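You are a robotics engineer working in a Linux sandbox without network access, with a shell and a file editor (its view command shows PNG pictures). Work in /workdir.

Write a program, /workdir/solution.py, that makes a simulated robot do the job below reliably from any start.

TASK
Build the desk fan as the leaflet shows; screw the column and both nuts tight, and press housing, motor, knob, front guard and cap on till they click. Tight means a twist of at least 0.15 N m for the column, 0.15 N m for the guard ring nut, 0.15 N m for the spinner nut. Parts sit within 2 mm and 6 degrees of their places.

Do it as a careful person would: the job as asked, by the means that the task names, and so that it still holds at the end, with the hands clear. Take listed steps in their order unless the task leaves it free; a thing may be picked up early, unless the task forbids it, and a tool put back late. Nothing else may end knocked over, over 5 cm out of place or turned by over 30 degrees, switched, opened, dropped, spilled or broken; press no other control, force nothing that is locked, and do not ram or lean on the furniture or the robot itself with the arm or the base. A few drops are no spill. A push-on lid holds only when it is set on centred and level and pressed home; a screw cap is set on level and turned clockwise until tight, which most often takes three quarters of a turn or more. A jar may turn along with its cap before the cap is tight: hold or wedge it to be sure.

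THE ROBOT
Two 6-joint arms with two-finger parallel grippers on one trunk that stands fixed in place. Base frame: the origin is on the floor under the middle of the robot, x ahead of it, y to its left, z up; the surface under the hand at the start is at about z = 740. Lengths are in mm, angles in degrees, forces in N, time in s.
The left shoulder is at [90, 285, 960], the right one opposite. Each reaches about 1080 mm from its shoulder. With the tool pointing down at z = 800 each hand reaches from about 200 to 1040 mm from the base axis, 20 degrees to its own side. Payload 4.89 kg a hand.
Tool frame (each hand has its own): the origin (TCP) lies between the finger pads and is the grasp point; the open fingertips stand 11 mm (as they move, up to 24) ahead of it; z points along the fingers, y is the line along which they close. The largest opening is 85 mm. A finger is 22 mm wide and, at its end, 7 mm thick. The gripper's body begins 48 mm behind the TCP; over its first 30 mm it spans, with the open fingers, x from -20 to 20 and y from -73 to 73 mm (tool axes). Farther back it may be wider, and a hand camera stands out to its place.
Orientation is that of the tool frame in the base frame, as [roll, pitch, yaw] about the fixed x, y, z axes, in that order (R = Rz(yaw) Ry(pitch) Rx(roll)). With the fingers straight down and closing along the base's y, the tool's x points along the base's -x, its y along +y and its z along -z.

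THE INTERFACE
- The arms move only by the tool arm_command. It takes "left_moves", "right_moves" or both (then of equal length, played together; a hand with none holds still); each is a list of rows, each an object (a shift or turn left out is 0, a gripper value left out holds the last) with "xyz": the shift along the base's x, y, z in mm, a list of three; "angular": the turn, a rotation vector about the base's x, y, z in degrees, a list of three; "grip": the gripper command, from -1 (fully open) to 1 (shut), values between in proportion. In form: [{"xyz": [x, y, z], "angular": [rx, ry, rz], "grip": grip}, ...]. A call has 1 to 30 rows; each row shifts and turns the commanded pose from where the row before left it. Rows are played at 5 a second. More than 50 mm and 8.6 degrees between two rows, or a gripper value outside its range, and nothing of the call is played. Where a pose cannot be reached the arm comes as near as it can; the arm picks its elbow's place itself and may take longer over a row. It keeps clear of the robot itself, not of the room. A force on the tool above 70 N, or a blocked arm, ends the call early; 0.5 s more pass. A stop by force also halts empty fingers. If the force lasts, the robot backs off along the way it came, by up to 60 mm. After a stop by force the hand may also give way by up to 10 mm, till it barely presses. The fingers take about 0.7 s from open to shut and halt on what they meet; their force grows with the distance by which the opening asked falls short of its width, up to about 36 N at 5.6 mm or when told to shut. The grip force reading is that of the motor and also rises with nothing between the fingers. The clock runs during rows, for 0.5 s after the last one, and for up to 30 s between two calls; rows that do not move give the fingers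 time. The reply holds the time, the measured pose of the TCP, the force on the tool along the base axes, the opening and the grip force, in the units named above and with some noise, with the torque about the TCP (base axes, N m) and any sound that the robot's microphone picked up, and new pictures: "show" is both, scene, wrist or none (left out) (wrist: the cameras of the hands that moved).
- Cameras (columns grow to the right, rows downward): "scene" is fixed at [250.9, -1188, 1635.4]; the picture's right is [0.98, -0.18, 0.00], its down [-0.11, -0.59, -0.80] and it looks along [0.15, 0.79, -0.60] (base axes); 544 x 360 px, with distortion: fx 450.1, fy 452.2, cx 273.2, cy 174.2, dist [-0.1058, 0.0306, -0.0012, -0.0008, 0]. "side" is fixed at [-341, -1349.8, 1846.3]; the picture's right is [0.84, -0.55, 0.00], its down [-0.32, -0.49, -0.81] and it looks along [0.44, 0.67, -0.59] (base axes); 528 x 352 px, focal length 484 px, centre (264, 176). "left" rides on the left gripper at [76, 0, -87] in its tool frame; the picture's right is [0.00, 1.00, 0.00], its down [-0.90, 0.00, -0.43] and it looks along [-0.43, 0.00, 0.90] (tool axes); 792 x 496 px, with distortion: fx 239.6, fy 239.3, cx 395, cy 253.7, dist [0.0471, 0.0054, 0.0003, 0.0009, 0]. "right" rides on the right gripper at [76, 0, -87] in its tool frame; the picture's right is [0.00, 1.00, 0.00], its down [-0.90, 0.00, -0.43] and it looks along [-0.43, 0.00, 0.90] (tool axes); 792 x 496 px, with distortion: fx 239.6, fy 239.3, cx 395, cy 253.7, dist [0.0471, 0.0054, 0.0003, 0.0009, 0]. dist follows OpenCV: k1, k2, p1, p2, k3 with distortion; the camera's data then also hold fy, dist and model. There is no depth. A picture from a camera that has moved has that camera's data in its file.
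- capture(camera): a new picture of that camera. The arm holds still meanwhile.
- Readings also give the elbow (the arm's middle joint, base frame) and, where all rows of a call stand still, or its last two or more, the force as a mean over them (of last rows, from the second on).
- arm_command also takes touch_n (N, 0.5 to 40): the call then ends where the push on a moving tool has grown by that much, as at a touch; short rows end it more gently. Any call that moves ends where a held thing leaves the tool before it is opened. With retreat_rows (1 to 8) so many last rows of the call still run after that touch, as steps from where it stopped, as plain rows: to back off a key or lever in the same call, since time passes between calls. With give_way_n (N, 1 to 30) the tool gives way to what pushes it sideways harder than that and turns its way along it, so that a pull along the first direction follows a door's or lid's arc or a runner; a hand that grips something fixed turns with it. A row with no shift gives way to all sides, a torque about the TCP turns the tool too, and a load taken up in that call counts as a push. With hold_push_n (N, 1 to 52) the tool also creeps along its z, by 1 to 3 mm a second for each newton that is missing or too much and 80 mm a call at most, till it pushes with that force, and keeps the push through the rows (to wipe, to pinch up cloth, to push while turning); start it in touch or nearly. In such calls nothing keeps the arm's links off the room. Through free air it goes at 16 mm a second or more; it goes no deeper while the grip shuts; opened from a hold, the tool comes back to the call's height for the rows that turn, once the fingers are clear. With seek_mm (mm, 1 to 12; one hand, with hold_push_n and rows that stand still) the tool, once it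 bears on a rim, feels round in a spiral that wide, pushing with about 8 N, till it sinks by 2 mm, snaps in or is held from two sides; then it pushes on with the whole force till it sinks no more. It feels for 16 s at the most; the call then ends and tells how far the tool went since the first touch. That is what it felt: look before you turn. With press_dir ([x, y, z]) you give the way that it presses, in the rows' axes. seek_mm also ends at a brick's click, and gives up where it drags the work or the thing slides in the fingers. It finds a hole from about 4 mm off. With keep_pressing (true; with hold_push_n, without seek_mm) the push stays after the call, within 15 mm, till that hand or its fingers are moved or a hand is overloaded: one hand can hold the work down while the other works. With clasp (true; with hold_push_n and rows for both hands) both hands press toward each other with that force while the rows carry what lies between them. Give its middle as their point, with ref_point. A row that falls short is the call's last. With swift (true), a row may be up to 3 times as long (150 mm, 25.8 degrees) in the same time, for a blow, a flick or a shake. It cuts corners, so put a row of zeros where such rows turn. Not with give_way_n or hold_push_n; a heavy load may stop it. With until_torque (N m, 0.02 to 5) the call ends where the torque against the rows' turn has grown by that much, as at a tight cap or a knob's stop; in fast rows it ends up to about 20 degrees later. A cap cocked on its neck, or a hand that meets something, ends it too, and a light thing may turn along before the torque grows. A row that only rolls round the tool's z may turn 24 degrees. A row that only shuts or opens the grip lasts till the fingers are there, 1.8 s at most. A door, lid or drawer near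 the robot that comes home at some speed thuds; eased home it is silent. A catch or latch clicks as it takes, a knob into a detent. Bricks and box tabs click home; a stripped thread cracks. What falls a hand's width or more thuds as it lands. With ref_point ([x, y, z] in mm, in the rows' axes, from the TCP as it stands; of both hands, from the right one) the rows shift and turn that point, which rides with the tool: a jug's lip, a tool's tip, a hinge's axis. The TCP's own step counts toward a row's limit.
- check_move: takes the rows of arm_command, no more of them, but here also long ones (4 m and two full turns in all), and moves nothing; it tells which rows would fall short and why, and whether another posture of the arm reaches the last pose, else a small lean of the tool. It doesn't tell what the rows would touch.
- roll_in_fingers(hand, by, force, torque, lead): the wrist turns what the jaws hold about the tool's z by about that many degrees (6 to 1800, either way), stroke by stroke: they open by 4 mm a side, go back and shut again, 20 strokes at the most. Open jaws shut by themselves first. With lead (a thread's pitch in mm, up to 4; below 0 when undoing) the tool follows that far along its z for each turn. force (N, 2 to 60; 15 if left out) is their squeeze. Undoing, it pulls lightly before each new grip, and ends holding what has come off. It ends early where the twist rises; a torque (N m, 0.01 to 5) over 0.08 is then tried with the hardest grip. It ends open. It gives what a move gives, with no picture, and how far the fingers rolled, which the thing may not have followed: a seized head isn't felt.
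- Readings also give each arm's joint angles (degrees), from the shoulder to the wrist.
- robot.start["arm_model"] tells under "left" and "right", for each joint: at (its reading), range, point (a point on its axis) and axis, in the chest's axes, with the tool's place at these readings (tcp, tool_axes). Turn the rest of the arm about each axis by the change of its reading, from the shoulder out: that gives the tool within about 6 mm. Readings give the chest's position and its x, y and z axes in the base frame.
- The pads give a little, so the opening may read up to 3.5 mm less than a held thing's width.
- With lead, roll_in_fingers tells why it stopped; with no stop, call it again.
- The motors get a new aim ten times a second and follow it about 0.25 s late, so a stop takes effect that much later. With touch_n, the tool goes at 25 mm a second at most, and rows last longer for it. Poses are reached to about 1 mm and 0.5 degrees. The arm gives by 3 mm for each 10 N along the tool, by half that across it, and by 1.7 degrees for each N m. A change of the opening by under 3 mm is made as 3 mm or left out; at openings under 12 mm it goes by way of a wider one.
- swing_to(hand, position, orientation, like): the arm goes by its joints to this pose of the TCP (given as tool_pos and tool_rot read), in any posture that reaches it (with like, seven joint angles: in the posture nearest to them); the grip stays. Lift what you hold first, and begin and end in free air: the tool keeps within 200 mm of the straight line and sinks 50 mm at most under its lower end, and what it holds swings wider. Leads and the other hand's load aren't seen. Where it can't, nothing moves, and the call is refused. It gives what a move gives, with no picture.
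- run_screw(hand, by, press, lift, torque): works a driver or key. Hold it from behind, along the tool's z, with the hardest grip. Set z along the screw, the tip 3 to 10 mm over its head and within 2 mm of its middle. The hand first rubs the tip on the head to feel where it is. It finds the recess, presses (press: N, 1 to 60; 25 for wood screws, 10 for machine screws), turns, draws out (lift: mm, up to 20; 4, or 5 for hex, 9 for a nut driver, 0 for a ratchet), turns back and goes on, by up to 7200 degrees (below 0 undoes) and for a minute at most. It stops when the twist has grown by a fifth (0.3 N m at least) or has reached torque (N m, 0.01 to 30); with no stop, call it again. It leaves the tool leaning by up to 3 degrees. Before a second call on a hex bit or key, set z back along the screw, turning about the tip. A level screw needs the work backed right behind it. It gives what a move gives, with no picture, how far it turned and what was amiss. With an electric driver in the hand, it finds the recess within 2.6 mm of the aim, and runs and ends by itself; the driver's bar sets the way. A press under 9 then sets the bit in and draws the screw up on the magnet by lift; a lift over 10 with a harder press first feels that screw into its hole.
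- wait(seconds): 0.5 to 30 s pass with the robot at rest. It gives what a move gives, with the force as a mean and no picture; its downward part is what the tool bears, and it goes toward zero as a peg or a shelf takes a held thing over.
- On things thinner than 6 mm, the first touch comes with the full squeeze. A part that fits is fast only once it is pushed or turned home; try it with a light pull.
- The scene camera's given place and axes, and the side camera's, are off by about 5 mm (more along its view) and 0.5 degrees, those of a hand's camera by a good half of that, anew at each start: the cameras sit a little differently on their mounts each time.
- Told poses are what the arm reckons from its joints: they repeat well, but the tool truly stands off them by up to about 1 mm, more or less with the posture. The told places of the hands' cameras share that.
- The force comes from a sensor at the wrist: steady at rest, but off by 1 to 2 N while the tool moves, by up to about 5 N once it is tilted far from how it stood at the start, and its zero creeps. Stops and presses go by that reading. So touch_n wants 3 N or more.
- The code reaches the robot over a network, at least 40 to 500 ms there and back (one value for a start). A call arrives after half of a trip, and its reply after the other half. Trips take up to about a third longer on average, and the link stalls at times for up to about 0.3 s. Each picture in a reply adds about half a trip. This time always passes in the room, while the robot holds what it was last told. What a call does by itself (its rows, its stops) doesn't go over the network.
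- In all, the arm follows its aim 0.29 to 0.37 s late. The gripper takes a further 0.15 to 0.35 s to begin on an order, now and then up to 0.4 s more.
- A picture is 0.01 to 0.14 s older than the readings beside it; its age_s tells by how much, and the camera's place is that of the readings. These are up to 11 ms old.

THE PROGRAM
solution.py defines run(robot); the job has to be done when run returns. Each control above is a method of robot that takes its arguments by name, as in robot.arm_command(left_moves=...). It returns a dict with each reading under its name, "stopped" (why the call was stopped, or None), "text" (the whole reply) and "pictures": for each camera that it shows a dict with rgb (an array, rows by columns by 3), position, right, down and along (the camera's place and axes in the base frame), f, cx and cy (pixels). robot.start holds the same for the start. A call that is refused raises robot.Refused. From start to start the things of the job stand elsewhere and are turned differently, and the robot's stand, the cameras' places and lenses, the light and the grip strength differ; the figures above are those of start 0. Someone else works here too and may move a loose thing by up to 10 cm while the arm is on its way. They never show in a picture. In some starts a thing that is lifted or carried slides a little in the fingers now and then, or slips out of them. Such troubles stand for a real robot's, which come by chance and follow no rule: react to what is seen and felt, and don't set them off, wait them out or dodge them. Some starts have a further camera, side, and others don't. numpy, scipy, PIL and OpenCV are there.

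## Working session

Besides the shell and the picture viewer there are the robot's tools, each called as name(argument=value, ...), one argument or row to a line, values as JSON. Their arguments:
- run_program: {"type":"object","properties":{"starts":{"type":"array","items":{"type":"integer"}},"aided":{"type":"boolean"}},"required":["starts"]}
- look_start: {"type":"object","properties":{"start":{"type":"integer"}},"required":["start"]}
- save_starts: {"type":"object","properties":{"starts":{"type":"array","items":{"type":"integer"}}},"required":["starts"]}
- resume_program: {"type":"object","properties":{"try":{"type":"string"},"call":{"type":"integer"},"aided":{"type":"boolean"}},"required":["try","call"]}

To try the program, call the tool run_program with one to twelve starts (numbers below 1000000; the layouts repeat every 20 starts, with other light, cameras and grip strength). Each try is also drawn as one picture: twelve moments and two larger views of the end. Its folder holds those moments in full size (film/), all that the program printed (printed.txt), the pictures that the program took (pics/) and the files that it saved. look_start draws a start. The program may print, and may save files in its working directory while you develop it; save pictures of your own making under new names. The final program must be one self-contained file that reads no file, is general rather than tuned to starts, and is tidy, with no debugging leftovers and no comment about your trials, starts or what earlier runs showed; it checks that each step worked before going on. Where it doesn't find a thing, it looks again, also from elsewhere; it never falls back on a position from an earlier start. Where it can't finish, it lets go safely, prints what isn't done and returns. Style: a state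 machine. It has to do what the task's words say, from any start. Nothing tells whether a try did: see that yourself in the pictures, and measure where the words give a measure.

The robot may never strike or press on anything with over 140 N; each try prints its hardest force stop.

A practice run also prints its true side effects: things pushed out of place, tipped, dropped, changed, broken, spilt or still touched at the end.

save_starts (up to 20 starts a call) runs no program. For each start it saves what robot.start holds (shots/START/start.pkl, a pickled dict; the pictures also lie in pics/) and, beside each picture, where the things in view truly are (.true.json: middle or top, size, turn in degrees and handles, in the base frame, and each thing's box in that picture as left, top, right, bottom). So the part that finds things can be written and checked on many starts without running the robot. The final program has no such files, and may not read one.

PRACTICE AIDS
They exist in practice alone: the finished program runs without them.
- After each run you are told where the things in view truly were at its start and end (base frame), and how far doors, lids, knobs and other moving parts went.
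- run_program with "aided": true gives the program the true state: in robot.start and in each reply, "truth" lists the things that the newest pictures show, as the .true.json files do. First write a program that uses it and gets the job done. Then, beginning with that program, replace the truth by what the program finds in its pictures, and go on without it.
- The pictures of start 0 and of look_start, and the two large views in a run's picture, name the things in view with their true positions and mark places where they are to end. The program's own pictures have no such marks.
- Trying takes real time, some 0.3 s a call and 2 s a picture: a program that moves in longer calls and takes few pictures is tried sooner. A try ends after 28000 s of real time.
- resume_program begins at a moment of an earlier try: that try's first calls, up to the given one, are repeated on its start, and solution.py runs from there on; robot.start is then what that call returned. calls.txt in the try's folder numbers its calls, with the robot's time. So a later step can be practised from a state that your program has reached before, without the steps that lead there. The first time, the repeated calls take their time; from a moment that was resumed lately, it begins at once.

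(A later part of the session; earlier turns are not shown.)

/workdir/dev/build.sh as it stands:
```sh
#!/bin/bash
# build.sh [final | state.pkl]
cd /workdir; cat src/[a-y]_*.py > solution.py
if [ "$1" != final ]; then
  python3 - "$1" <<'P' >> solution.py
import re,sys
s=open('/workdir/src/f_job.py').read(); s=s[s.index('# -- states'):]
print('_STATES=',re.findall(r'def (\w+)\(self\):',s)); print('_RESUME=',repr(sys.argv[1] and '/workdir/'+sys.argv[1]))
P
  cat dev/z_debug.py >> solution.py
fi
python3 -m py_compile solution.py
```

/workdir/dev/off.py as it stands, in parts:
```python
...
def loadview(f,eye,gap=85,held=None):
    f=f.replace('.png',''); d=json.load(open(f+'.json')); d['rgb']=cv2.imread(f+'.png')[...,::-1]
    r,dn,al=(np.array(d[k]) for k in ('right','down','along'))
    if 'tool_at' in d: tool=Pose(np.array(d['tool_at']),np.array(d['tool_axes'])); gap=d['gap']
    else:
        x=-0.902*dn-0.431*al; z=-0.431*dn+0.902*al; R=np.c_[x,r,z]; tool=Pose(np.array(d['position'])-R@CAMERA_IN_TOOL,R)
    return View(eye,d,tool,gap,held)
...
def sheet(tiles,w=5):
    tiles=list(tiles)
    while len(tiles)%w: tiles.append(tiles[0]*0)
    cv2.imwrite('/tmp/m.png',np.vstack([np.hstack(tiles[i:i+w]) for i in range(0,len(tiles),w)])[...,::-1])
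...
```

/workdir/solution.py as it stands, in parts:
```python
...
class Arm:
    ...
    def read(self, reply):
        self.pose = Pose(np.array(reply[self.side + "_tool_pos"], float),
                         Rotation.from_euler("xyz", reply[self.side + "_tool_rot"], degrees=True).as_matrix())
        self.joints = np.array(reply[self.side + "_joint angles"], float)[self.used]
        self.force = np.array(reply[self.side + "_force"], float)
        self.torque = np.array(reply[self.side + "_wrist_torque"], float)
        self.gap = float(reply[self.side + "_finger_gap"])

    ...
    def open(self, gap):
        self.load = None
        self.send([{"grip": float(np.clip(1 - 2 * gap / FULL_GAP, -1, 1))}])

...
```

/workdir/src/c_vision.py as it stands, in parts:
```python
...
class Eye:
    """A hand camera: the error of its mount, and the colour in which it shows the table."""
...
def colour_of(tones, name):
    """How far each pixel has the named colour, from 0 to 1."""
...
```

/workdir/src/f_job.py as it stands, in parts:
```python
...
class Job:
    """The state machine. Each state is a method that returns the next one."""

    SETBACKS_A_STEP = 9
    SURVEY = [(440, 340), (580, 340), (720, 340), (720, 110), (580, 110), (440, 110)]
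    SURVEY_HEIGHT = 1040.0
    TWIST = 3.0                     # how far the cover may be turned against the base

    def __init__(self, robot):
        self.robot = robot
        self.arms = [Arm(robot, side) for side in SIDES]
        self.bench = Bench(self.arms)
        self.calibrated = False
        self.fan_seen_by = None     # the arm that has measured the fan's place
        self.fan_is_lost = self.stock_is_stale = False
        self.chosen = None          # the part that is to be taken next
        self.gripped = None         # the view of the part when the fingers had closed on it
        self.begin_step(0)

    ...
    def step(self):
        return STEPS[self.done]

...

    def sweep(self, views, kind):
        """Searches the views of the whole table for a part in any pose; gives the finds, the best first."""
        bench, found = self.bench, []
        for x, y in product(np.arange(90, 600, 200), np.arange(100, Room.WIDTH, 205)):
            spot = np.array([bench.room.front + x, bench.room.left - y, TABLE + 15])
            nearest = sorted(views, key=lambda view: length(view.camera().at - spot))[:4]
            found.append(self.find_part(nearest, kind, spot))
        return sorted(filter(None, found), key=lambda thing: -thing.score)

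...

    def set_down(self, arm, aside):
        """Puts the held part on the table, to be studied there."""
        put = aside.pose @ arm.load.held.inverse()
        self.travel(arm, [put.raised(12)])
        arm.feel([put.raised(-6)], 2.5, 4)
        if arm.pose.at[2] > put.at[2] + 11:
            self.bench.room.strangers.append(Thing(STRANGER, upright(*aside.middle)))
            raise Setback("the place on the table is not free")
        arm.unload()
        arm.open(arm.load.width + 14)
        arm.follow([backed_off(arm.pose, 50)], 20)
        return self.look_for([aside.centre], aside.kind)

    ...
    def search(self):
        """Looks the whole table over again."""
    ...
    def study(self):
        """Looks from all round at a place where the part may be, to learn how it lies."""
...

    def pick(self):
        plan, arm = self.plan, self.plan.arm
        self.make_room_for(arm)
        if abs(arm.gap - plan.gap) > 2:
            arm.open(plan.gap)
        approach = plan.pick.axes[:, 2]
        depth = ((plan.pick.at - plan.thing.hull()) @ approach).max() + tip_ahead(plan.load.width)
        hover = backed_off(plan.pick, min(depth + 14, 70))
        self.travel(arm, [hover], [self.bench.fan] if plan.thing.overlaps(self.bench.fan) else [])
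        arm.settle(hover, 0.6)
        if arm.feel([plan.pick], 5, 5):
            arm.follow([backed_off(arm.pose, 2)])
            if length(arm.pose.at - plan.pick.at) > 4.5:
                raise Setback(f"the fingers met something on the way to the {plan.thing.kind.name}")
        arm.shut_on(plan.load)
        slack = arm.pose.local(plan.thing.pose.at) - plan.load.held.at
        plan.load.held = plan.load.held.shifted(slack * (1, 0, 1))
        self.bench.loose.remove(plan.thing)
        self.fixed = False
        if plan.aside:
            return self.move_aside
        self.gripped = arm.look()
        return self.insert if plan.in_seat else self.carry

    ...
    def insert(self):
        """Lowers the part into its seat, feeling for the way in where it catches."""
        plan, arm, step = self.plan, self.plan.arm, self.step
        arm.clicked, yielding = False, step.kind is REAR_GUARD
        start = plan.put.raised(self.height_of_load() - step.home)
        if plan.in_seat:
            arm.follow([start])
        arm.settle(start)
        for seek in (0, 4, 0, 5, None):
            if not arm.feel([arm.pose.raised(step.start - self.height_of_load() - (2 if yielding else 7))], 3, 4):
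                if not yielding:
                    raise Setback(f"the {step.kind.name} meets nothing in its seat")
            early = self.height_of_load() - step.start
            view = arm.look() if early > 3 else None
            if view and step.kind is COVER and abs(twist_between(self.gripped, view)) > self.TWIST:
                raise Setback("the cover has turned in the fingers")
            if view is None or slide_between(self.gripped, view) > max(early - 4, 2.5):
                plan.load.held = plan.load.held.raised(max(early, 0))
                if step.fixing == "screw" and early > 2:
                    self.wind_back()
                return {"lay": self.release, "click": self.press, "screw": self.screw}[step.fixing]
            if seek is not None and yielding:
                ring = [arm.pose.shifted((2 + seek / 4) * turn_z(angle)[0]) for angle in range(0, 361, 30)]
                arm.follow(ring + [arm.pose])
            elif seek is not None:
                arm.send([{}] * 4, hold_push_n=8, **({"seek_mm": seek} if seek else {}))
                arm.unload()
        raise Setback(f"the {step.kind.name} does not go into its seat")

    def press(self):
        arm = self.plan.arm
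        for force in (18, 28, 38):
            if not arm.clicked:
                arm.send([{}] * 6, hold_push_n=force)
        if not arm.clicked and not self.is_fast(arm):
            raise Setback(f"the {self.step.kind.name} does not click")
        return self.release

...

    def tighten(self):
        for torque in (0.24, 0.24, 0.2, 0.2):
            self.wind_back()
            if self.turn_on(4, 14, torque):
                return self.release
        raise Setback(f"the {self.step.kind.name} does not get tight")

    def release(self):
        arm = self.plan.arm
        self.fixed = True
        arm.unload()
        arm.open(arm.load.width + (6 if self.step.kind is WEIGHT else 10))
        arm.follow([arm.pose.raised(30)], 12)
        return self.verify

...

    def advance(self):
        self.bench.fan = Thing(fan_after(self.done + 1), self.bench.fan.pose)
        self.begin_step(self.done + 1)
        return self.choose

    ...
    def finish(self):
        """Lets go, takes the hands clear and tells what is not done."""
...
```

```bash
cd /workdir && cp -r src src_before_tidy2 && python3 - <<'E'
import re
p='/workdir/src/f_job.py'; s=open(p).read()
def cut(name):
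    global s
    m=re.search(r'    def %s\(self.*?\n\n(?=    def |    # --)'%name,s,re.S); s=s[:m.start()]+s[m.end():]; return m.group(0)
cal,wind,turn=cut('calibrate'),cut('wind_back'),cut('turn_on')
def rep(a,b):
    global s
    assert s.count(a)==1,(a,s.count(a)); s=s.replace(a,b)
rep('    def sweep(self',cal+'    def sweep(self')
rep('    def set_down(self',wind+turn+'    def set_down(self')
rep('''    """The state machine. Each state is a method that returns the next one."""
''','''    """The state machine. Each state is a method that returns the next one.

    After set_up, each step of the leaflet goes
        choose, prepare, inspect, pick, carry, insert, (press | screw, tighten), release, verify, advance.
    A part that lies over, out of reach or in the way first goes through move_aside or drag, and study.
    A setback in any state leads to recover, then to study or search; too many in one step lead to finish.
    """
''')
rep('''    def pick(self):
''','''    def pick(self):
        """Takes the part, and checks its width between the fingers."""
''')
rep('''    def press(self):
''','''    def press(self):
        """Presses harder and harder till the part clicks, or else holds under a pull."""
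''')
rep('''    def tighten(self):
''','''    def tighten(self):
        """Turns on with a fresh grip till the twist, in N m, is safely above what counts as tight."""
''')
rep('''    def release(self):
''','''    def release(self):
        """Lets go of the fitted part and rises from it."""
''')
rep('''    def advance(self):
''','''    def advance(self):
        """Counts the part as one with the fan, and turns to the next step."""
''')
open(p,'w').write(s)
E
diff <(sort src_before_tidy2/f_job.py) <(sort src/f_job.py); rm -r src_before_tidy2; dev/build.sh final; awk 'length>120' solution.py | wc -l; wc -l solution.py; python3 -m pyflakes solution.py 2>&1 | head; grep -nE 'open\(|truth|pickle|imwrite|import ' solution.py | grep -v 'arm.open\|self.open\|def open'; grep -n '#' solution.py | grep -iE 'trial|start [0-9]|run |earlier|seen in' 
```

```text
58a59
> 
245a247
>         """Counts the part as one with the fan, and turns to the next step."""
251a254
>         """Lets go of the fitted part and rises from it."""
262a266
>         """Presses harder and harder till the part clicks, or else holds under a pull."""
268a273
>         """Takes the part, and checks its width between the fingers."""
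269a275
>         """Turns on with a fresh grip till the twist, in N m, is safely above what counts as tight."""
327a334
>         choose, prepare, inspect, pick, carry, insert, (press | screw, tighten), release, verify, advance.
526c533,534
<     """The state machine. Each state is a method that returns the next one."""
---
>     """
>     """The state machine. Each state is a method that returns the next one.
531a540,542
>     A part that lies over, out of reach or in the way first goes through move_aside or drag, and study.
>     A setback in any state leads to recover, then to study or search; too many in one step lead to finish.
>     After set_up, each step of the leaflet goes
0
2339 solution.py
python3.13: No module named pyflakes
6:from copy import copy
7:from dataclasses import dataclass, replace
8:from functools import lru_cache
9:from itertools import chain, islice, product
11:import cv2
12:import numpy as np
13:from scipy.ndimage import maximum_filter1d
14:from scipy.spatial.transform import Rotation
```

```bash
cd /workdir && python3 - <<'E'
import ast,re,collections
src=open('solution.py').read(); t=ast.parse(src)
words=collections.Counter(re.findall(r'\w+',src))
names=set()
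for n in ast.walk(t):
    if isinstance(n,(ast.FunctionDef,ast.ClassDef)): names.add(n.name)
    elif isinstance(n,ast.Name) and isinstance(n.ctx,ast.Store): names.add(n.id)
    elif isinstance(n,ast.Attribute) and isinstance(n.ctx,ast.Store): names.add(n.attr)
    elif isinstance(n,ast.arg): names.add(n.arg)
    elif isinstance(n,ast.alias): names.add(n.asname or n.name)
print('used once:',[n for n in names if words[n]<2])
loads={n.attr for n in ast.walk(t) if isinstance(n,ast.Attribute) and isinstance(n.ctx,ast.Load)}
print('attrs never read:',{n.attr for n in ast.walk(t) if isinstance(n,ast.Attribute) and isinstance(n.ctx,ast.Store)}-loads)
for f in ast.walk(t):
    if isinstance(f,ast.FunctionDef):
        st={n.id for n in ast.walk(f) if isinstance(n,ast.Name) and isinstance(n.ctx,ast.Store)}|{a.arg for a in f.args.args}
        ld={n.id for n in ast.walk(f) if isinstance(n,ast.Name) and isinstance(n.ctx,ast.Load)}
        u=st-ld-{'_','self','cls'}
        if u: print(f.name,u)
E
```

```text
used once: ['__matmul__', '__post_init__', '__add__', '__getitem__']
attrs never read: {'torque'}
```

```bash
cd /workdir && sed -i '/self.torque = np.array(reply/d' src/d_arm.py && dev/build.sh final && grep -c '\.torque' solution.py; tail -32 solution.py; md5sum solution.py; cp solution.py dev/final_v1.py
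```

```text
0
            if aside is None:
                raise Setback(f"there is no place for the {arm.load.kind.name}")
            return self.set_down(arm, aside)
        arm.unload()
        arm.open(max(plan.load.width + 8, arm.gap))
        if arm.pose.at[2] < self.SURVEY_HEIGHT:
            arm.follow([backed_off(arm.pose, 40)], 10)
        leads = [part.middle + 15 * UP]
        if part.kind is self.step.kind and (self.fixed or length(part.middle - bench.fan.middle) < 130):
            leads.insert(0 if over_fan or self.fixed else 1, self.seat.at + 15 * UP)
            rises = np.linspace(0, self.step.entry - self.step.home + part.kind.reach / 2, 3)
            bench.suspects = [Thing(part.kind, self.seat.raised(rise)) for rise in rises]
        return self.look_for(leads, part.kind)

    def finish(self):
        """Lets go, takes the hands clear and tells what is not done."""
        for arm in self.arms:
            try:
                if arm.load:
                    arm.feel([arm.pose.raised(TABLE - arm.pose.at[2])], 4, 4)
                    arm.open(arm.gap + 12)
                self.park(arm)
            except (Setback, self.robot.Refused) as setback:
                print(f"the {arm.side} hand stays where it is: {setback}")
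        missing = [step.kind.name for step in STEPS[self.done:]]
        print("not fitted: " + ", ".join(missing) if missing else "the fan is built")


def run(robot):
    Job(robot).run()


9beb65eb984ed1db6318183ffe45d404  solution.py
```

run_program(
  starts=[200,201,202,203,204,205,206,207,208,209],
)

```text
start 200: the program ran to its end; ended at 2366 s after 1070 calls; force stops 0; side effects: none; picture: runs/049_start200/film.png
truly, at the start (base frame, mm): desk fan base middle [450.0, -33.0, 769.0], turned -89.0 degrees; ballast weight middle [339.0, -62.0, 751.0], turned 157.0 degrees; ballast weight middle [302.0, 280.0, 751.0], turned 162.0 degrees; battery pack middle [628.0, 326.0, 751.0], turned -106.0 degrees; speed switch middle [350.0, 250.0, 759.0], turned -135.0 degrees; base cover middle [432.0, 127.0, 755.0], turned 163.0 degrees; rear guard middle [502.0, 337.0, 760.0], turned -94.0 degrees; propeller middle [522.0, -201.0, 752.0], turned 94.0 degrees; column middle [327.0, 384.0, 754.0], turned 167.0 degrees; speed knob middle [560.0, 62.0, 747.0], turned -107.0 degrees; motor housing middle [370.0, -206.0, 770.0], turned -90.0 degrees; desk fan motor middle [281.0, -158.0, 754.0], turned 111.0 degrees; guard ring nut middle [343.0, -291.0, 746.0], turned -89.0 degrees; spinner nut middle [303.0, -401.0, 749.0], turned -116.0 degrees; front guard middle [511.0, -405.0, 767.0], turned -61.0 degrees; hub cap middle [582.0, -58.0, 747.0], turned -85.0 degrees
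truly, at the end (base frame, mm): desk fan base middle [490.0, -74.0, 769.0], turned -89.0 degrees; ballast weight middle [490.0, -42.0, 755.0], turned 91.0 degrees; ballast weight middle [491.0, -106.0, 755.0], turned -89.0 degrees; battery pack middle [524.0, -73.0, 755.0], turned 91.0 degrees; speed switch middle [455.0, -74.0, 763.0], turned 1.0 degrees; base cover middle [491.0, -74.0, 769.0], turned -91.0 degrees; rear guard middle [491.0, -74.0, 904.0], turned -147.0 degrees; propeller middle [489.0, -73.0, 924.0], turned 91.0 degrees; column middle [490.0, -74.0, 817.0], turned 157.0 degrees; speed knob middle [455.0, -74.0, 782.0], turned -169.0 degrees; motor housing middle [490.0, -74.0, 869.0], turned -77.0 degrees; desk fan motor middle [490.0, -74.0, 910.0], turned -68.0 degrees; guard ring nut middle [490.0, -74.0, 893.0], turned -78.0 degrees; spinner nut middle [490.0, -74.0, 945.0], turned -110.0 degrees; front guard middle [491.0, -74.0, 945.0], turned -19.0 degrees; hub cap middle [582.0, -58.0, 747.0], turned -85.0 degrees
set_up: the fan's base is not where it was
drag: the hub cap cannot be taken as it lies
drag: the hub cap cannot be taken as it lies
drag: the hub cap cannot be taken as it lies
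drag: the hub cap cannot be taken as it lies
drag: the hub cap cannot be taken as it lies
drag: the hub cap cannot be taken as it lies
drag: the hub cap cannot be taken as it lies
drag: the hub cap cannot be taken as it lies
drag: the hub cap cannot be taken as it lies
drag: the hub cap cannot be taken as it lies
not fitted: hub cap

start 201: the program ran to its end; ended at 1466 s after 674 calls; force stops 0; side effects: none; picture: runs/049_start201/film.png
truly, at the start (base frame, mm): desk fan base middle [701.0, 28.0, 769.0], turned -95.0 degrees; ballast weight middle [764.0, -129.0, 751.0], turned 37.0 degrees; ballast weight middle [642.0, 143.0, 751.0], turned 68.0 degrees; battery pack middle [678.0, 192.0, 751.0], turned 8.0 degrees; speed switch middle [901.0, 126.0, 759.0], turned -167.0 degrees; base cover middle [803.0, 183.0, 755.0], turned -94.0 degrees; rear guard middle [843.0, 384.0, 760.0], turned -101.0 degrees; propeller middle [870.0, -145.0, 752.0], turned 180.0 degrees; column middle [637.0, 376.0, 773.0], turned -112.0 degrees; speed knob middle [915.0, 58.0, 747.0], turned -88.0 degrees; motor housing middle [675.0, -122.0, 770.0], turned -69.0 degrees; desk fan motor middle [598.0, -94.0, 778.0], turned -62.0 degrees; guard ring nut middle [604.0, -258.0, 746.0], turned -97.0 degrees; spinner nut middle [641.0, -328.0, 749.0], turned -133.0 degrees; front guard middle [782.0, -297.0, 767.0], turned -87.0 degrees; hub cap middle [902.0, -31.0, 747.0], turned -93.0 degrees
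truly, at the end (base frame, mm): desk fan base middle [702.0, 30.0, 769.0], turned -89.0 degrees; ballast weight middle [702.0, -3.0, 755.0], turned -89.0 degrees; ballast weight middle [702.0, 61.0, 755.0], turned 91.0 degrees; battery pack middle [736.0, 30.0, 755.0], turned -90.0 degrees; speed switch middle [666.0, 29.0, 763.0], turned 0.0 degrees; base cover middle [702.0, 30.0, 769.0], turned -90.0 degrees; rear guard middle [702.0, 29.0, 904.0], turned -132.0 degrees; propeller middle [702.0, 28.0, 924.0], turned 179.0 degrees; column middle [702.0, 30.0, 817.0], turned -159.0 degrees; speed knob middle [666.0, 29.0, 782.0], turned -149.0 degrees; motor housing middle [702.0, 30.0, 869.0], turned -81.0 degrees; desk fan motor middle [702.0, 30.0, 910.0], turned -53.0 degrees; guard ring nut middle [702.0, 30.0, 893.0], turned -101.0 degrees; spinner nut middle [702.0, 30.0, 945.0], turned -140.0 degrees; front guard middle [702.0, 29.0, 945.0], turned -56.0 degrees; hub cap middle [702.0, 29.0, 970.0], turned -81.0 degrees
carry: the motor housing slipped out of the fingers
insert: the rear guard does not go into its seat
inspect: the hub cap is not where it was
the fan is built

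start 202: the program ran to its end; ended at 1114 s after 552 calls; force stops 0; side effects: none; picture: runs/049_start202/film.png
truly, at the start (base frame, mm): desk fan base middle [649.0, -10.0, 769.0], turned -82.0 degrees; ballast weight middle [559.0, 289.0, 751.0], turned 79.0 degrees; ballast weight middle [590.0, 101.0, 751.0], turned 131.0 degrees; battery pack middle [666.0, 387.0, 751.0], turned -70.0 degrees; speed switch middle [525.0, 67.0, 759.0], turned 105.0 degrees; base cover middle [706.0, 144.0, 755.0], turned -89.0 degrees; rear guard middle [785.0, 332.0, 760.0], turned -95.0 degrees; propeller middle [672.0, -194.0, 752.0], turned 122.0 degrees; column middle [642.0, 300.0, 754.0], turned 143.0 degrees; speed knob middle [759.0, 33.0, 747.0], turned -86.0 degrees; motor housing middle [525.0, -88.0, 770.0], turned -67.0 degrees; desk fan motor middle [472.0, -223.0, 778.0], turned -60.0 degrees; guard ring nut middle [534.0, -328.0, 746.0], turned -101.0 degrees; spinner nut middle [547.0, -398.0, 749.0], turned -75.0 degrees; front guard middle [708.0, -386.0, 767.0], turned -113.0 degrees; hub cap middle [769.0, -61.0, 747.0], turned -86.0 degrees
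truly, at the end (base frame, mm): desk fan base middle [653.0, -13.0, 769.0], turned -84.0 degrees; ballast weight middle [650.0, 18.0, 755.0], turned 97.0 degrees; ballast weight middle [657.0, -46.0, 755.0], turned -84.0 degrees; battery pack middle [686.0, -10.0, 755.0], turned -84.0 degrees; speed switch middle [617.0, -17.0, 763.0], turned -83.0 degrees; base cover middle [653.0, -13.0, 769.0], turned -84.0 degrees; rear guard middle [653.0, -14.0, 904.0], turned -130.0 degrees; propeller middle [651.0, -14.0, 924.0], turned 121.0 degrees; column middle [653.0, -13.0, 817.0], turned -153.0 degrees; speed knob middle [617.0, -17.0, 782.0], turned -49.0 degrees; motor housing middle [653.0, -13.0, 869.0], turned -62.0 degrees; desk fan motor middle [653.0, -13.0, 910.0], turned -44.0 degrees; guard ring nut middle [653.0, -13.0, 893.0], turned -90.0 degrees; spinner nut middle [653.0, -13.0, 945.0], turned -65.0 degrees; front guard middle [653.0, -14.0, 945.0], turned -83.0 degrees; hub cap middle [653.0, -14.0, 970.0], turned -71.0 degrees
the fan is built

start 203: the program ran to its end; ended at 1406 s after 591 calls; force stops 0; side effects: none; picture: runs/049_start203/film.png
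truly, at the start (base frame, mm): desk fan base middle [549.0, 34.0, 769.0], turned -14.0 degrees; ballast weight middle [491.0, 219.0, 751.0], turned -168.0 degrees; ballast weight middle [635.0, 438.0, 751.0], turned 157.0 degrees; battery pack middle [678.0, 324.0, 751.0], turned -150.0 degrees; speed switch middle [542.0, 235.0, 759.0], turned -21.0 degrees; base cover middle [724.0, 126.0, 755.0], turned 175.0 degrees; rear guard middle [795.0, 337.0, 760.0], turned -94.0 degrees; propeller middle [743.0, -171.0, 752.0], turned -31.0 degrees; column middle [495.0, 374.0, 754.0], turned 150.0 degrees; speed knob middle [768.0, -14.0, 747.0], turned -102.0 degrees; motor housing middle [566.0, -141.0, 770.0], turned -84.0 degrees; desk fan motor middle [482.0, -163.0, 778.0], turned -53.0 degrees; guard ring nut middle [489.0, -327.0, 746.0], turned -151.0 degrees; spinner nut middle [518.0, -421.0, 749.0], turned -117.0 degrees; front guard middle [718.0, -402.0, 767.0], turned -117.0 degrees; hub cap middle [699.0, 18.0, 747.0], turned -94.0 degrees
truly, at the end (base frame, mm): desk fan base middle [551.0, 36.0, 769.0], turned -15.0 degrees; ballast weight middle [582.0, 27.0, 755.0], turned 165.0 degrees; battery pack middle [560.0, 67.0, 755.0], turned 165.0 degrees; speed switch middle [542.0, 1.0, 763.0], turned 165.0 degrees; base cover middle [551.0, 35.0, 769.0], turned -15.0 degrees; rear guard middle [551.0, 36.0, 904.0], turned -120.0 degrees; propeller middle [553.0, 37.0, 924.0], turned -30.0 degrees; column middle [551.0, 36.0, 817.0], turned -37.0 degrees; speed knob middle [542.0, 1.0, 782.0], turned -40.0 degrees; motor housing middle [551.0, 36.0, 869.0], turned -71.0 degrees; desk fan motor middle [551.0, 36.0, 910.0], turned -40.0 degrees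; guard ring nut middle [551.0, 36.0, 893.0], turned -125.0 degrees; spinner nut middle [551.0, 36.0, 945.0], turned -107.0 degrees; front guard middle [551.0, 36.0, 945.0], turned -83.0 degrees; hub cap middle [551.0, 36.0, 970.0], turned -111.0 degrees
the fan is built

start 204: the program ran to its end; ended at 1259 s after 581 calls; force stops 0; side effects: none; picture: runs/049_start204/film.png
truly, at the start (base frame, mm): desk fan base middle [637.0, -18.0, 769.0], turned -91.0 degrees; ballast weight middle [474.0, 297.0, 751.0], turned 77.0 degrees; ballast weight middle [530.0, 120.0, 751.0], turned 151.0 degrees; battery pack middle [604.0, 383.0, 751.0], turned 21.0 degrees; speed switch middle [539.0, 29.0, 759.0], turned 152.0 degrees; base cover middle [686.0, 142.0, 755.0], turned -98.0 degrees; rear guard middle [739.0, 364.0, 760.0], turned -71.0 degrees; propeller middle [750.0, -171.0, 752.0], turned 162.0 degrees; column middle [544.0, 350.0, 754.0], turned -96.0 degrees; speed knob middle [738.0, -31.0, 747.0], turned -96.0 degrees; motor housing middle [523.0, -150.0, 770.0], turned -142.0 degrees; desk fan motor middle [644.0, -216.0, 778.0], turned -111.0 degrees; guard ring nut middle [557.0, -288.0, 746.0], turned -74.0 degrees; spinner nut middle [476.0, -292.0, 749.0], turned -121.0 degrees; front guard middle [774.0, -370.0, 767.0], turned -147.0 degrees; hub cap middle [799.0, -33.0, 747.0], turned -80.0 degrees
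truly, at the end (base frame, mm): desk fan base middle [640.0, -16.0, 769.0], turned -93.0 degrees; ballast weight middle [639.0, -47.0, 755.0], turned -93.0 degrees; ballast weight middle [641.0, 16.0, 755.0], turned 87.0 degrees; battery pack middle [673.0, -17.0, 755.0], turned -93.0 degrees; speed switch middle [604.0, -14.0, 763.0], turned 177.0 degrees; base cover middle [640.0, -15.0, 769.0], turned -93.0 degrees; rear guard middle [641.0, -16.0, 904.0], turned -103.0 degrees; propeller middle [639.0, -17.0, 924.0], turned 156.0 degrees; column middle [640.0, -16.0, 817.0], turned 126.0 degrees; speed knob middle [604.0, -14.0, 782.0], turned -100.0 degrees; motor housing middle [640.0, -16.0, 869.0], turned -131.0 degrees; desk fan motor middle [640.0, -16.0, 910.0], turned -103.0 degrees; guard ring nut middle [640.0, -16.0, 893.0], turned -60.0 degrees; spinner nut middle [640.0, -16.0, 945.0], turned -144.0 degrees; front guard middle [641.0, -16.0, 945.0], turned -121.0 degrees; hub cap middle [641.0, -16.0, 970.0], turned -68.0 degrees
inspect: the speed switch is not where it was
the fan is built

start 205: the program ran to its end; ended at 1523 s after 617 calls; force stops 0; side effects: none; picture: runs/049_start205/film.png
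truly, at the start (base frame, mm): desk fan base middle [584.0, 37.0, 769.0], turned 31.0 degrees; ballast weight middle [746.0, 101.0, 751.0], turned -128.0 degrees; ballast weight middle [667.0, 170.0, 751.0], turned 15.0 degrees; battery pack middle [607.0, 205.0, 751.0], turned -136.0 degrees; speed switch middle [783.0, -79.0, 759.0], turned -25.0 degrees; base cover middle [853.0, 151.0, 755.0], turned 0.0 degrees; rear guard middle [822.0, 364.0, 760.0], turned -106.0 degrees; propeller middle [836.0, -181.0, 752.0], turned -160.0 degrees; column middle [677.0, 356.0, 754.0], turned 53.0 degrees; speed knob middle [734.0, -72.0, 747.0], turned -54.0 degrees; motor housing middle [655.0, -104.0, 770.0], turned -161.0 degrees; desk fan motor middle [644.0, -246.0, 754.0], turned -34.0 degrees; guard ring nut middle [659.0, -329.0, 746.0], turned -38.0 degrees; spinner nut middle [787.0, -287.0, 749.0], turned -80.0 degrees; front guard middle [804.0, -404.0, 767.0], turned -82.0 degrees; hub cap middle [786.0, 7.0, 747.0], turned -101.0 degrees
truly, at the end (base frame, mm): desk fan base middle [580.0, 46.0, 769.0], turned 29.0 degrees; ballast weight middle [608.0, 61.0, 755.0], turned -151.0 degrees; ballast weight middle [552.0, 31.0, 755.0], turned -150.0 degrees; battery pack middle [564.0, 75.0, 755.0], turned -149.0 degrees; speed switch middle [598.0, 14.0, 763.0], turned -151.0 degrees; base cover middle [580.0, 46.0, 769.0], turned 29.0 degrees; rear guard middle [580.0, 46.0, 904.0], turned -141.0 degrees; propeller middle [581.0, 44.0, 924.0], turned -152.0 degrees; column middle [580.0, 46.0, 817.0], turned -126.0 degrees; speed knob middle [598.0, 14.0, 782.0], turned -100.0 degrees; motor housing middle [580.0, 46.0, 869.0], turned -153.0 degrees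; desk fan motor middle [580.0, 46.0, 910.0], turned 129.0 degrees; guard ring nut middle [580.0, 46.0, 893.0], turned -4.0 degrees; spinner nut middle [580.0, 46.0, 945.0], turned -99.0 degrees; front guard middle [580.0, 46.0, 945.0], turned -40.0 degrees; hub cap middle [580.0, 46.0, 970.0], turned -89.0 degrees
pick: the fingers did not close on the ballast weight
the fan is built

start 206: the program ran to its end; ended at 1184 s after 588 calls; force stops 0; side effects: none; picture: runs/049_start206/film.png
truly, at the start (base frame, mm): desk fan base middle [718.0, -30.0, 769.0], turned -86.0 degrees; ballast weight middle [573.0, -5.0, 751.0], turned 53.0 degrees; ballast weight middle [643.0, 144.0, 751.0], turned 36.0 degrees; battery pack middle [666.0, 69.0, 751.0], turned -4.0 degrees; speed switch middle [636.0, 301.0, 759.0], turned -144.0 degrees; base cover middle [813.0, 152.0, 755.0], turned -71.0 degrees; rear guard middle [818.0, 344.0, 760.0], turned -86.0 degrees; propeller middle [816.0, -213.0, 752.0], turned 98.0 degrees; column middle [626.0, 235.0, 773.0], turned -50.0 degrees; speed knob middle [866.0, -12.0, 747.0], turned -53.0 degrees; motor housing middle [598.0, -82.0, 770.0], turned -108.0 degrees; desk fan motor middle [576.0, -218.0, 754.0], turned -69.0 degrees; guard ring nut middle [650.0, -258.0, 746.0], turned -115.0 degrees; spinner nut middle [653.0, -362.0, 749.0], turned -68.0 degrees; front guard middle [834.0, -391.0, 767.0], turned -95.0 degrees; hub cap middle [836.0, -100.0, 747.0], turned -68.0 degrees
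truly, at the end (base frame, mm): desk fan base middle [722.0, -27.0, 769.0], turned -87.0 degrees; ballast weight middle [723.0, -58.0, 755.0], turned -87.0 degrees; ballast weight middle [720.0, 6.0, 755.0], turned 93.0 degrees; battery pack middle [755.0, -26.0, 755.0], turned -87.0 degrees; speed switch middle [686.0, -28.0, 763.0], turned 4.0 degrees; base cover middle [722.0, -27.0, 769.0], turned -87.0 degrees; rear guard middle [722.0, -27.0, 904.0], turned -119.0 degrees; propeller middle [720.0, -26.0, 924.0], turned 96.0 degrees; column middle [722.0, -27.0, 817.0], turned -90.0 degrees; speed knob middle [686.0, -28.0, 782.0], turned -5.0 degrees; motor housing middle [722.0, -27.0, 869.0], turned -107.0 degrees; desk fan motor middle [722.0, -27.0, 910.0], turned 155.0 degrees; guard ring nut middle [722.0, -27.0, 893.0], turned -117.0 degrees; spinner nut middle [722.0, -27.0, 945.0], turned -73.0 degrees; front guard middle [722.0, -27.0, 945.0], turned -61.0 degrees; hub cap middle [722.0, -27.0, 970.0], turned -55.0 degrees
the fan is built

start 207: the program ran to its end; ended at 4521 s after 1769 calls; force stops 0; side effects: none; picture: runs/049_start207/film.png
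truly, at the start (base frame, mm): desk fan base middle [607.0, 19.0, 769.0], turned -130.0 degrees; ballast weight middle [609.0, 305.0, 751.0], turned 65.0 degrees; ballast weight middle [599.0, 411.0, 751.0], turned 179.0 degrees; battery pack middle [824.0, 428.0, 751.0], turned 111.0 degrees; speed switch middle [675.0, 137.0, 759.0], turned 148.0 degrees; base cover middle [821.0, 109.0, 755.0], turned -90.0 degrees; rear guard middle [814.0, 311.0, 760.0], turned -90.0 degrees; propeller middle [789.0, -189.0, 752.0], turned -178.0 degrees; column middle [678.0, 398.0, 754.0], turned 177.0 degrees; speed knob middle [872.0, 10.0, 747.0], turned 2.0 degrees; motor housing middle [635.0, -117.0, 770.0], turned -102.0 degrees; desk fan motor middle [621.0, -249.0, 778.0], turned -115.0 degrees; guard ring nut middle [683.0, -263.0, 746.0], turned -90.0 degrees; spinner nut middle [642.0, -377.0, 749.0], turned 138.0 degrees; front guard middle [879.0, -358.0, 767.0], turned -71.0 degrees; hub cap middle [759.0, -82.0, 747.0], turned 38.0 degrees
truly, at the end (base frame, mm): desk fan base middle [684.0, -36.0, 769.0], turned -132.0 degrees; ballast weight middle [662.0, -60.0, 755.0], turned 48.0 degrees; battery pack middle [708.0, -59.0, 755.0], turned -133.0 degrees; speed switch middle [658.0, -12.0, 763.0], turned -132.0 degrees; base cover middle [684.0, -36.0, 769.0], turned -133.0 degrees; rear guard middle [684.0, -37.0, 904.0], turned -114.0 degrees; propeller middle [683.0, -38.0, 924.0], turned 180.0 degrees; column middle [684.0, -36.0, 817.0], turned -155.0 degrees; speed knob middle [658.0, -12.0, 782.0], turned 79.0 degrees; motor housing middle [684.0, -36.0, 869.0], turned -121.0 degrees; desk fan motor middle [684.0, -36.0, 910.0], turned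 -101.0 degrees; guard ring nut middle [684.0, -36.0, 893.0], turned -93.0 degrees; spinner nut middle [684.0, -36.0, 945.0], turned 116.0 degrees; front guard middle [684.0, -37.0, 945.0], turned -43.0 degrees; hub cap middle [792.0, -274.0, 746.0], turned -128.0 degrees
set_up: the fan's base is not where it was
carry: the motor housing slipped out of the fingers
pick: the right hand has no free way
prepare: the hub cap does not come to stand within reach
prepare: the hub cap does not come to stand within reach
prepare: the hub cap does not come to stand within reach
prepare: the hub cap does not come to stand within reach
prepare: the hub cap does not come to stand within reach
prepare: the hub cap does not come to stand within reach
prepare: the hub cap does not come to stand within reach
prepare: the hub cap does not come to stand within reach
prepare: the hub cap does not come to stand within reach
not fitted: hub cap

start 208: the program ran to its end; ended at 1190 s after 564 calls; force stops 0; side effects: none; picture: runs/049_start208/film.png
truly, at the start (base frame, mm): desk fan base middle [745.0, 35.0, 769.0], turned -90.0 degrees; ballast weight middle [628.0, 190.0, 751.0], turned -100.0 degrees; ballast weight middle [640.0, 138.0, 751.0], turned -94.0 degrees; battery pack middle [651.0, 338.0, 751.0], turned 93.0 degrees; speed switch middle [567.0, 149.0, 759.0], turned -32.0 degrees; base cover middle [810.0, 196.0, 755.0], turned -97.0 degrees; rear guard middle [789.0, 388.0, 760.0], turned 177.0 degrees; propeller middle [832.0, -143.0, 752.0], turned 117.0 degrees; column middle [652.0, 399.0, 773.0], turned -91.0 degrees; speed knob middle [845.0, 64.0, 747.0], turned -97.0 degrees; motor housing middle [621.0, 26.0, 770.0],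 turned 116.0 degrees; desk fan motor middle [688.0, -166.0, 778.0], turned -90.0 degrees; guard ring nut middle [661.0, -261.0, 746.0], turned -66.0 degrees; spinner nut middle [600.0, -350.0, 749.0], turned -61.0 degrees; front guard middle [802.0, -322.0, 767.0], turned -78.0 degrees; hub cap middle [870.0, -7.0, 747.0], turned -142.0 degrees
truly, at the end (base frame, mm): desk fan base middle [745.0, 38.0, 769.0], turned -93.0 degrees; ballast weight middle [746.0, 70.0, 755.0], turned -93.0 degrees; ballast weight middle [744.0, 6.0, 755.0], turned 87.0 degrees; battery pack middle [778.0, 37.0, 755.0], turned 87.0 degrees; speed switch middle [710.0, 40.0, 763.0], turned 87.0 degrees; base cover middle [746.0, 38.0, 769.0], turned -93.0 degrees; rear guard middle [745.0, 38.0, 904.0], turned 142.0 degrees; propeller middle [744.0, 38.0, 924.0], turned 126.0 degrees; column middle [745.0, 38.0, 817.0], turned -135.0 degrees; speed knob middle [710.0, 40.0, 782.0], turned -130.0 degrees; motor housing middle [745.0, 38.0, 869.0], turned 115.0 degrees; desk fan motor middle [745.0, 38.0, 910.0], turned -76.0 degrees; guard ring nut middle [745.0, 38.0, 893.0], turned -56.0 degrees; spinner nut middle [745.0, 38.0, 945.0], turned -49.0 degrees; front guard middle [745.0, 38.0, 945.0], turned -59.0 degrees; hub cap middle [745.0, 38.0, 970.0], turned -109.0 degrees
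the fan is built

start 209: the program ran to its end; ended at 1459 s after 680 calls; force stops 0; side effects: none; picture: runs/049_start209/film.png
truly, at the start (base frame, mm): desk fan base middle [580.0, 12.0, 769.0], turned 155.0 degrees; ballast weight middle [722.0, -59.0, 751.0], turned 14.0 degrees; ballast weight middle [753.0, 2.0, 751.0], turned -90.0 degrees; battery pack middle [640.0, 176.0, 751.0], turned -145.0 degrees; speed switch middle [690.0, 336.0, 759.0], turned 14.0 degrees; base cover middle [828.0, 127.0, 755.0], turned 66.0 degrees; rear guard middle [895.0, 345.0, 760.0], turned -73.0 degrees; propeller middle [850.0, -177.0, 752.0], turned 10.0 degrees; column middle [755.0, 371.0, 754.0], turned -110.0 degrees; speed knob middle [895.0, -16.0, 747.0], turned -155.0 degrees; motor housing middle [628.0, -131.0, 770.0], turned -93.0 degrees; desk fan motor middle [654.0, -228.0, 754.0], turned -151.0 degrees; guard ring nut middle [625.0, -310.0, 746.0], turned -83.0 degrees; spinner nut middle [578.0, -248.0, 749.0], turned -44.0 degrees; front guard middle [861.0, -372.0, 767.0], turned -66.0 degrees; hub cap middle [881.0, -73.0, 747.0], turned 96.0 degrees
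truly, at the end (base frame, mm): desk fan base middle [586.0, 12.0, 769.0], turned 152.0 degrees; ballast weight middle [614.0, -3.0, 755.0], turned -28.0 degrees; ballast weight middle [557.0, 26.0, 755.0], turned -28.0 degrees; battery pack middle [571.0, -18.0, 755.0], turned -27.0 degrees; speed switch middle [603.0, 44.0, 763.0], turned 63.0 degrees; base cover middle [586.0, 12.0, 769.0], turned 152.0 degrees; rear guard middle [586.0, 12.0, 904.0], turned -110.0 degrees; propeller middle [586.0, 14.0, 924.0], turned 9.0 degrees; column middle [586.0, 12.0, 817.0], turned 140.0 degrees; speed knob middle [603.0, 44.0, 782.0], turned 178.0 degrees; motor housing middle [586.0, 12.0, 869.0], turned -79.0 degrees; desk fan motor middle [586.0, 12.0, 910.0], turned 137.0 degrees; guard ring nut middle [586.0, 12.0, 893.0], turned -49.0 degrees; spinner nut middle [586.0, 12.0, 945.0], turned -72.0 degrees; front guard middle [586.0, 12.0, 945.0], turned -36.0 degrees; hub cap middle [586.0, 12.0, 970.0], turned 111.0 degrees
pick: the fingers did not close on the ballast weight
insert: the cover has turned in the fingers
the fan is built
```

View /workdir/runs/049_start207/film.png

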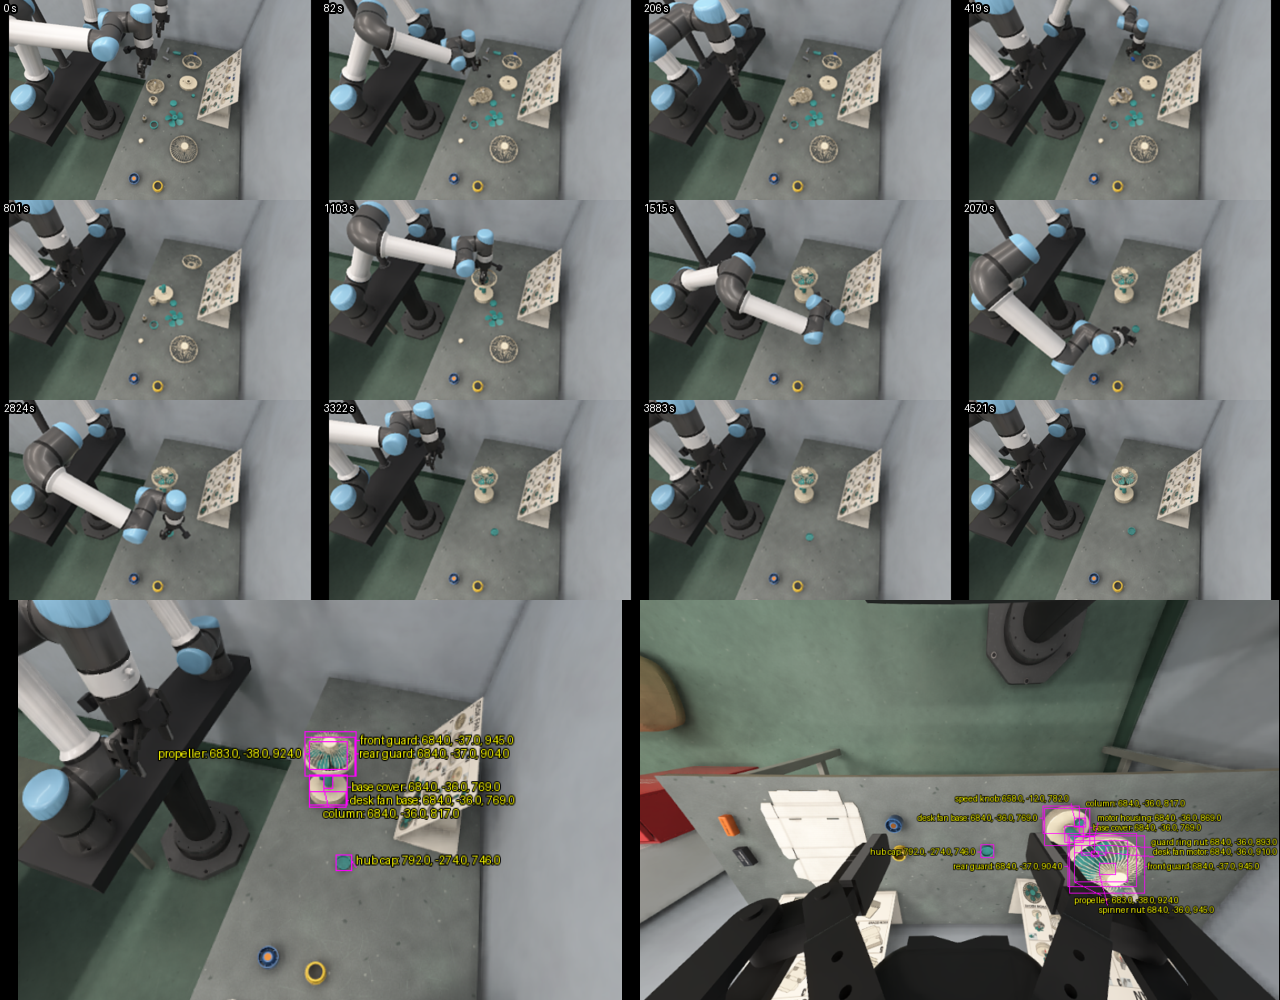

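```bash
cd /workdir && ls runs/049_start207 runs/049_start207/film; ls runs/049_start207/pics | wc -l; head -5 runs/049_start207/calls.txt | cut -c1-300; cat dev/w.py dev/off.py
```

```text
runs/049_start207:
calls.txt
film
film.png
pics
printed.txt
solution.py

runs/049_start207/film:
00_0s.png
01_82s.png
02_206s.png
03_419s.png
04_801s.png
05_1103s.png
06_1515s.png
07_2070s.png
08_2824s.png
09_3322s.png
10_3883s.png
11_4521s.png
968
1 1.3 s arm_command
2 2.5 s arm_command
3 5.7 s arm_command
4 6.8 s arm_command
5 8.8 s arm_command
# offline world: a Job from a saved state, with a kinematic stand-in robot
from off import *
class Fake:
    class Refused(Exception): pass
    def __init__(s,k): s.start=pickle.load(open(f'/workdir/shots/{k%20}/start.pkl','rb'))
    def check_move(s,**k): return {'text':''}
def world(run,n):
    s=pickle.load(open(f'/workdir/runs/{run}/state_{n}.pkl','rb')); job=Job(Fake(int(run.split('start')[1]))); job.done=s['done']; job.calibrated=True
    K={k.name:k for k in [st.kind for st in STEPS]+[STRANGER,fan_after(job.done)]}; un=lambda p:Thing(K[p[0]],Pose(p[1],p[2])); r=s['room']
    job.bench.room=Room(r[0],r[1],Pose(r[2],r[3]),220.,[un(p) for p in r[4]]); job.bench.fan=un(s['fan']); job.bench.loose=[un(p) for p in s['loose']]
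    for a in job.arms: a.pose=a.park; a.joints=a.parked
    return job
def put(a,p,r,gap):
    a.pose=Pose(np.array(p,float),Rotation.from_euler('xyz',r,degrees=True).as_matrix()); a.joints=a.solve(a.pose,spare=-1); a.gap=gap
import sys,glob,json,time,pickle; sys.path.insert(0,'/workdir/dev')
import numpy as np,cv2
from lay import layout
src=''.join(open(f).read() for f in sorted(glob.glob('/workdir/src/[a-y]_*.py')))
import types
S=types.ModuleType('S'); sys.modules['S']=S; exec(compile(src,'S','exec'),S.__dict__); globals().update({k:v for k,v in S.__dict__.items() if not k.startswith('__')})
TN={'fan':'desk fan base','motor':'desk fan motor'}; BASE=fan_after(0); KINDS=[BASE]+[s.kind for s in STEPS]
def loadview(f,eye,gap=85,held=None):
    f=f.replace('.png',''); d=json.load(open(f+'.json')); d['rgb']=cv2.imread(f+'.png')[...,::-1]
    r,dn,al=(np.array(d[k]) for k in ('right','down','along'))
    if 'tool_at' in d: tool=Pose(np.array(d['tool_at']),np.array(d['tool_axes'])); gap=d['gap']
    else:
        x=-0.902*dn-0.431*al; z=-0.431*dn+0.902*al; R=np.c_[x,r,z]; tool=Pose(np.array(d['position'])-R@CAMERA_IN_TOOL,R)
    return View(eye,d,tool,gap,held)
def survey(k):
    D=glob.glob(f'/workdir/runs/01[89]_start{k}')[0]; eyes={h:Eye() for h in SIDES}; V=[]
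    for h in SIDES:
        v=[loadview(f,eyes[h]) for f in sorted(glob.glob(f'{D}/sv*_{h}.png'))]; V+=v
    room=Room.seen_in(V); pts=np.array([(room.front+x,y,TABLE) for x in range(30,400,12) for y in range(-450,450,12)],float)
    for e in eyes.values(): e.learn_grey([v for v in V if v.eye is e],pts)
    return eyes,V,room
KN={k.name:k for k in KINDS}
def lv(D,n):
    f=f'{D}/v{n:03d}'; d=json.load(open(f+'.json')); e=Eye(); e.mount=np.array(d['mount']); e.grey=np.array(d['grey'])
    load=d['load'] and Load(KN[d['load'][0]],Pose(np.array(d['load'][1]),np.array(d['load'][2])),0)
    v=loadview(f,e,held=load); v.d=d; return v
def tile(v,outl,c,span,size=300,beside=True):
    uv=v.project(c); s=span*240/length(v.camera().at-c); k=size/2/s
    M=np.array([[k,0,size/2-k*uv[0]],[0,k,size/2-k*uv[1]]]); im=cv2.warpAffine(v.image,M,(size,size),flags=cv2.INTER_CUBIC); im=np.clip(im*1.1,0,255).astype(np.uint8)
    if outl is not None:
      seen=v.snap(outl,2)[0]
      for p in v.project(outl.points[seen]): cv2.circle(im,tuple(np.round((p*k+M[:,2])*8).astype(int)),8,(255,0,0),-1,cv2.LINE_AA,3)
    return im
def sheet(tiles,w=5):
    tiles=list(tiles)
    while len(tiles)%w: tiles.append(tiles[0]*0)
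    cv2.imwrite('/tmp/m.png',np.vstack([np.hstack(tiles[i:i+w]) for i in range(0,len(tiles),w)])[...,::-1])
def cases(pre='024',kind=''):
    import re
    for f in sum([sorted(glob.glob(f'/workdir/runs/{p}*/case_*.pkl')) for p in pre.split(',')],[]):
        c=pickle.load(open(f,'rb'))
        if re.search(kind,c['kind']) and c['truth']:
            c['D']=f.rsplit('/',1)[0]; c['id']=f.split('/')[-2].replace('_start','s')+':'+f[-7:-4]; c['t']=min(c['truth'],key=lambda t:length(np.subtract(t['centre'][:2],c['spot'][:2]))); yield c
def case_world(c):
    K=dict(KN); K.update({k.name:k for k in (STRANGER,fan_after(c['done'] if not c['id'].startswith('024') else 0))}); un=lambda p:Thing(K[p[0]],Pose(p[1],p[2])); r=c['room']
    room=Room(r[0],r[1],Pose(r[2],r[3]),220.,[un(p) for p in r[4]]); return [lv(c['D'],n) for n in c['views']],room,[un(c['fan'])]+[un(p) for p in c['loose']]+room.strangers
```

```bash
cd /workdir && ls runs/049_start207/pics | sed -n '1,4p;120,124p;960,968p' | tr '\n' ' '; cat runs/049_start207/pics/$(ls runs/049_start207/pics | grep json | sed -n 150p) | head -c 700; echo; grep -vc 'arm_command$' runs/049_start207/calls.txt; grep -v 'arm_command$' runs/049_start207/calls.txt | grep -v check_move | head -20
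```

```text
000_left.json 000_left.png 000_right.json 000_right.png 1059_right.png 1062_right.json 1062_right.png 106_right.json 106_right.png 980_right.png 992_right.json 992_right.png 994_right.json 994_right.png 996_right.json 996_right.png 998_right.json 998_right.png {"position": [862.6, -207.3, 946.3], "right": [0.7707, -0.6373, 0.0023], "down": [-0.5772, -0.6964, 0.4265], "along": [-0.2701, -0.33, -0.9045], "f": 239.6, "cx": 395.0, "cy": 253.7, "fy": 239.3, "dist": [0.0471, 0.0054, 0.0003, 0.0009, 0], "model": "radial", "age_s": 0.051}
11
43 96.2 s wait
358 823.5 s wait
636 1468.6 s wait
809 1926.0 s wait
934 2259.6 s wait
1055 2577.0 s wait
1175 2899.5 s wait
1296 3235.9 s wait
1413 3556.8 s wait
1532 3877.4 s wait
1648 4183.2 s wait
```

```bash
cd /workdir && cat > dev/p207.py <<'E'
from off import *
D='/workdir/runs/049_start207/pics'
fs=sorted(glob.glob(D+'/*_right.png'),key=lambda f:int(f.split('/')[-1].split('_')[0]))
T=[]
for f in fs:
    n=int(f.split('/')[-1].split('_')[0])
    if not 612<n<735: continue
    v=loadview(f,Eye()); 
    m=colour_of(np.log((v.image+8)/np.median(v.image[150:380,200:600].reshape(-1,3),0)),'teal')
    m=cv2.GaussianBlur(m.astype(np.float32),(0,0),9); y,x=np.unravel_index(m.argmax(),m.shape)
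    t=cv2.resize(cv2.getRectSubPix(v.image,(90,90),(float(x),float(y))),(180,180),interpolation=cv2.INTER_CUBIC); t=np.clip(t*1.3,0,255).astype(np.uint8)
    cv2.putText(t,str(n),(2,14),0,0.5,(255,255,0),1); T.append(t)
print(len(T)); sheet(T[:28],7)
E
cd dev && python3 p207.py
```

```text
16
```

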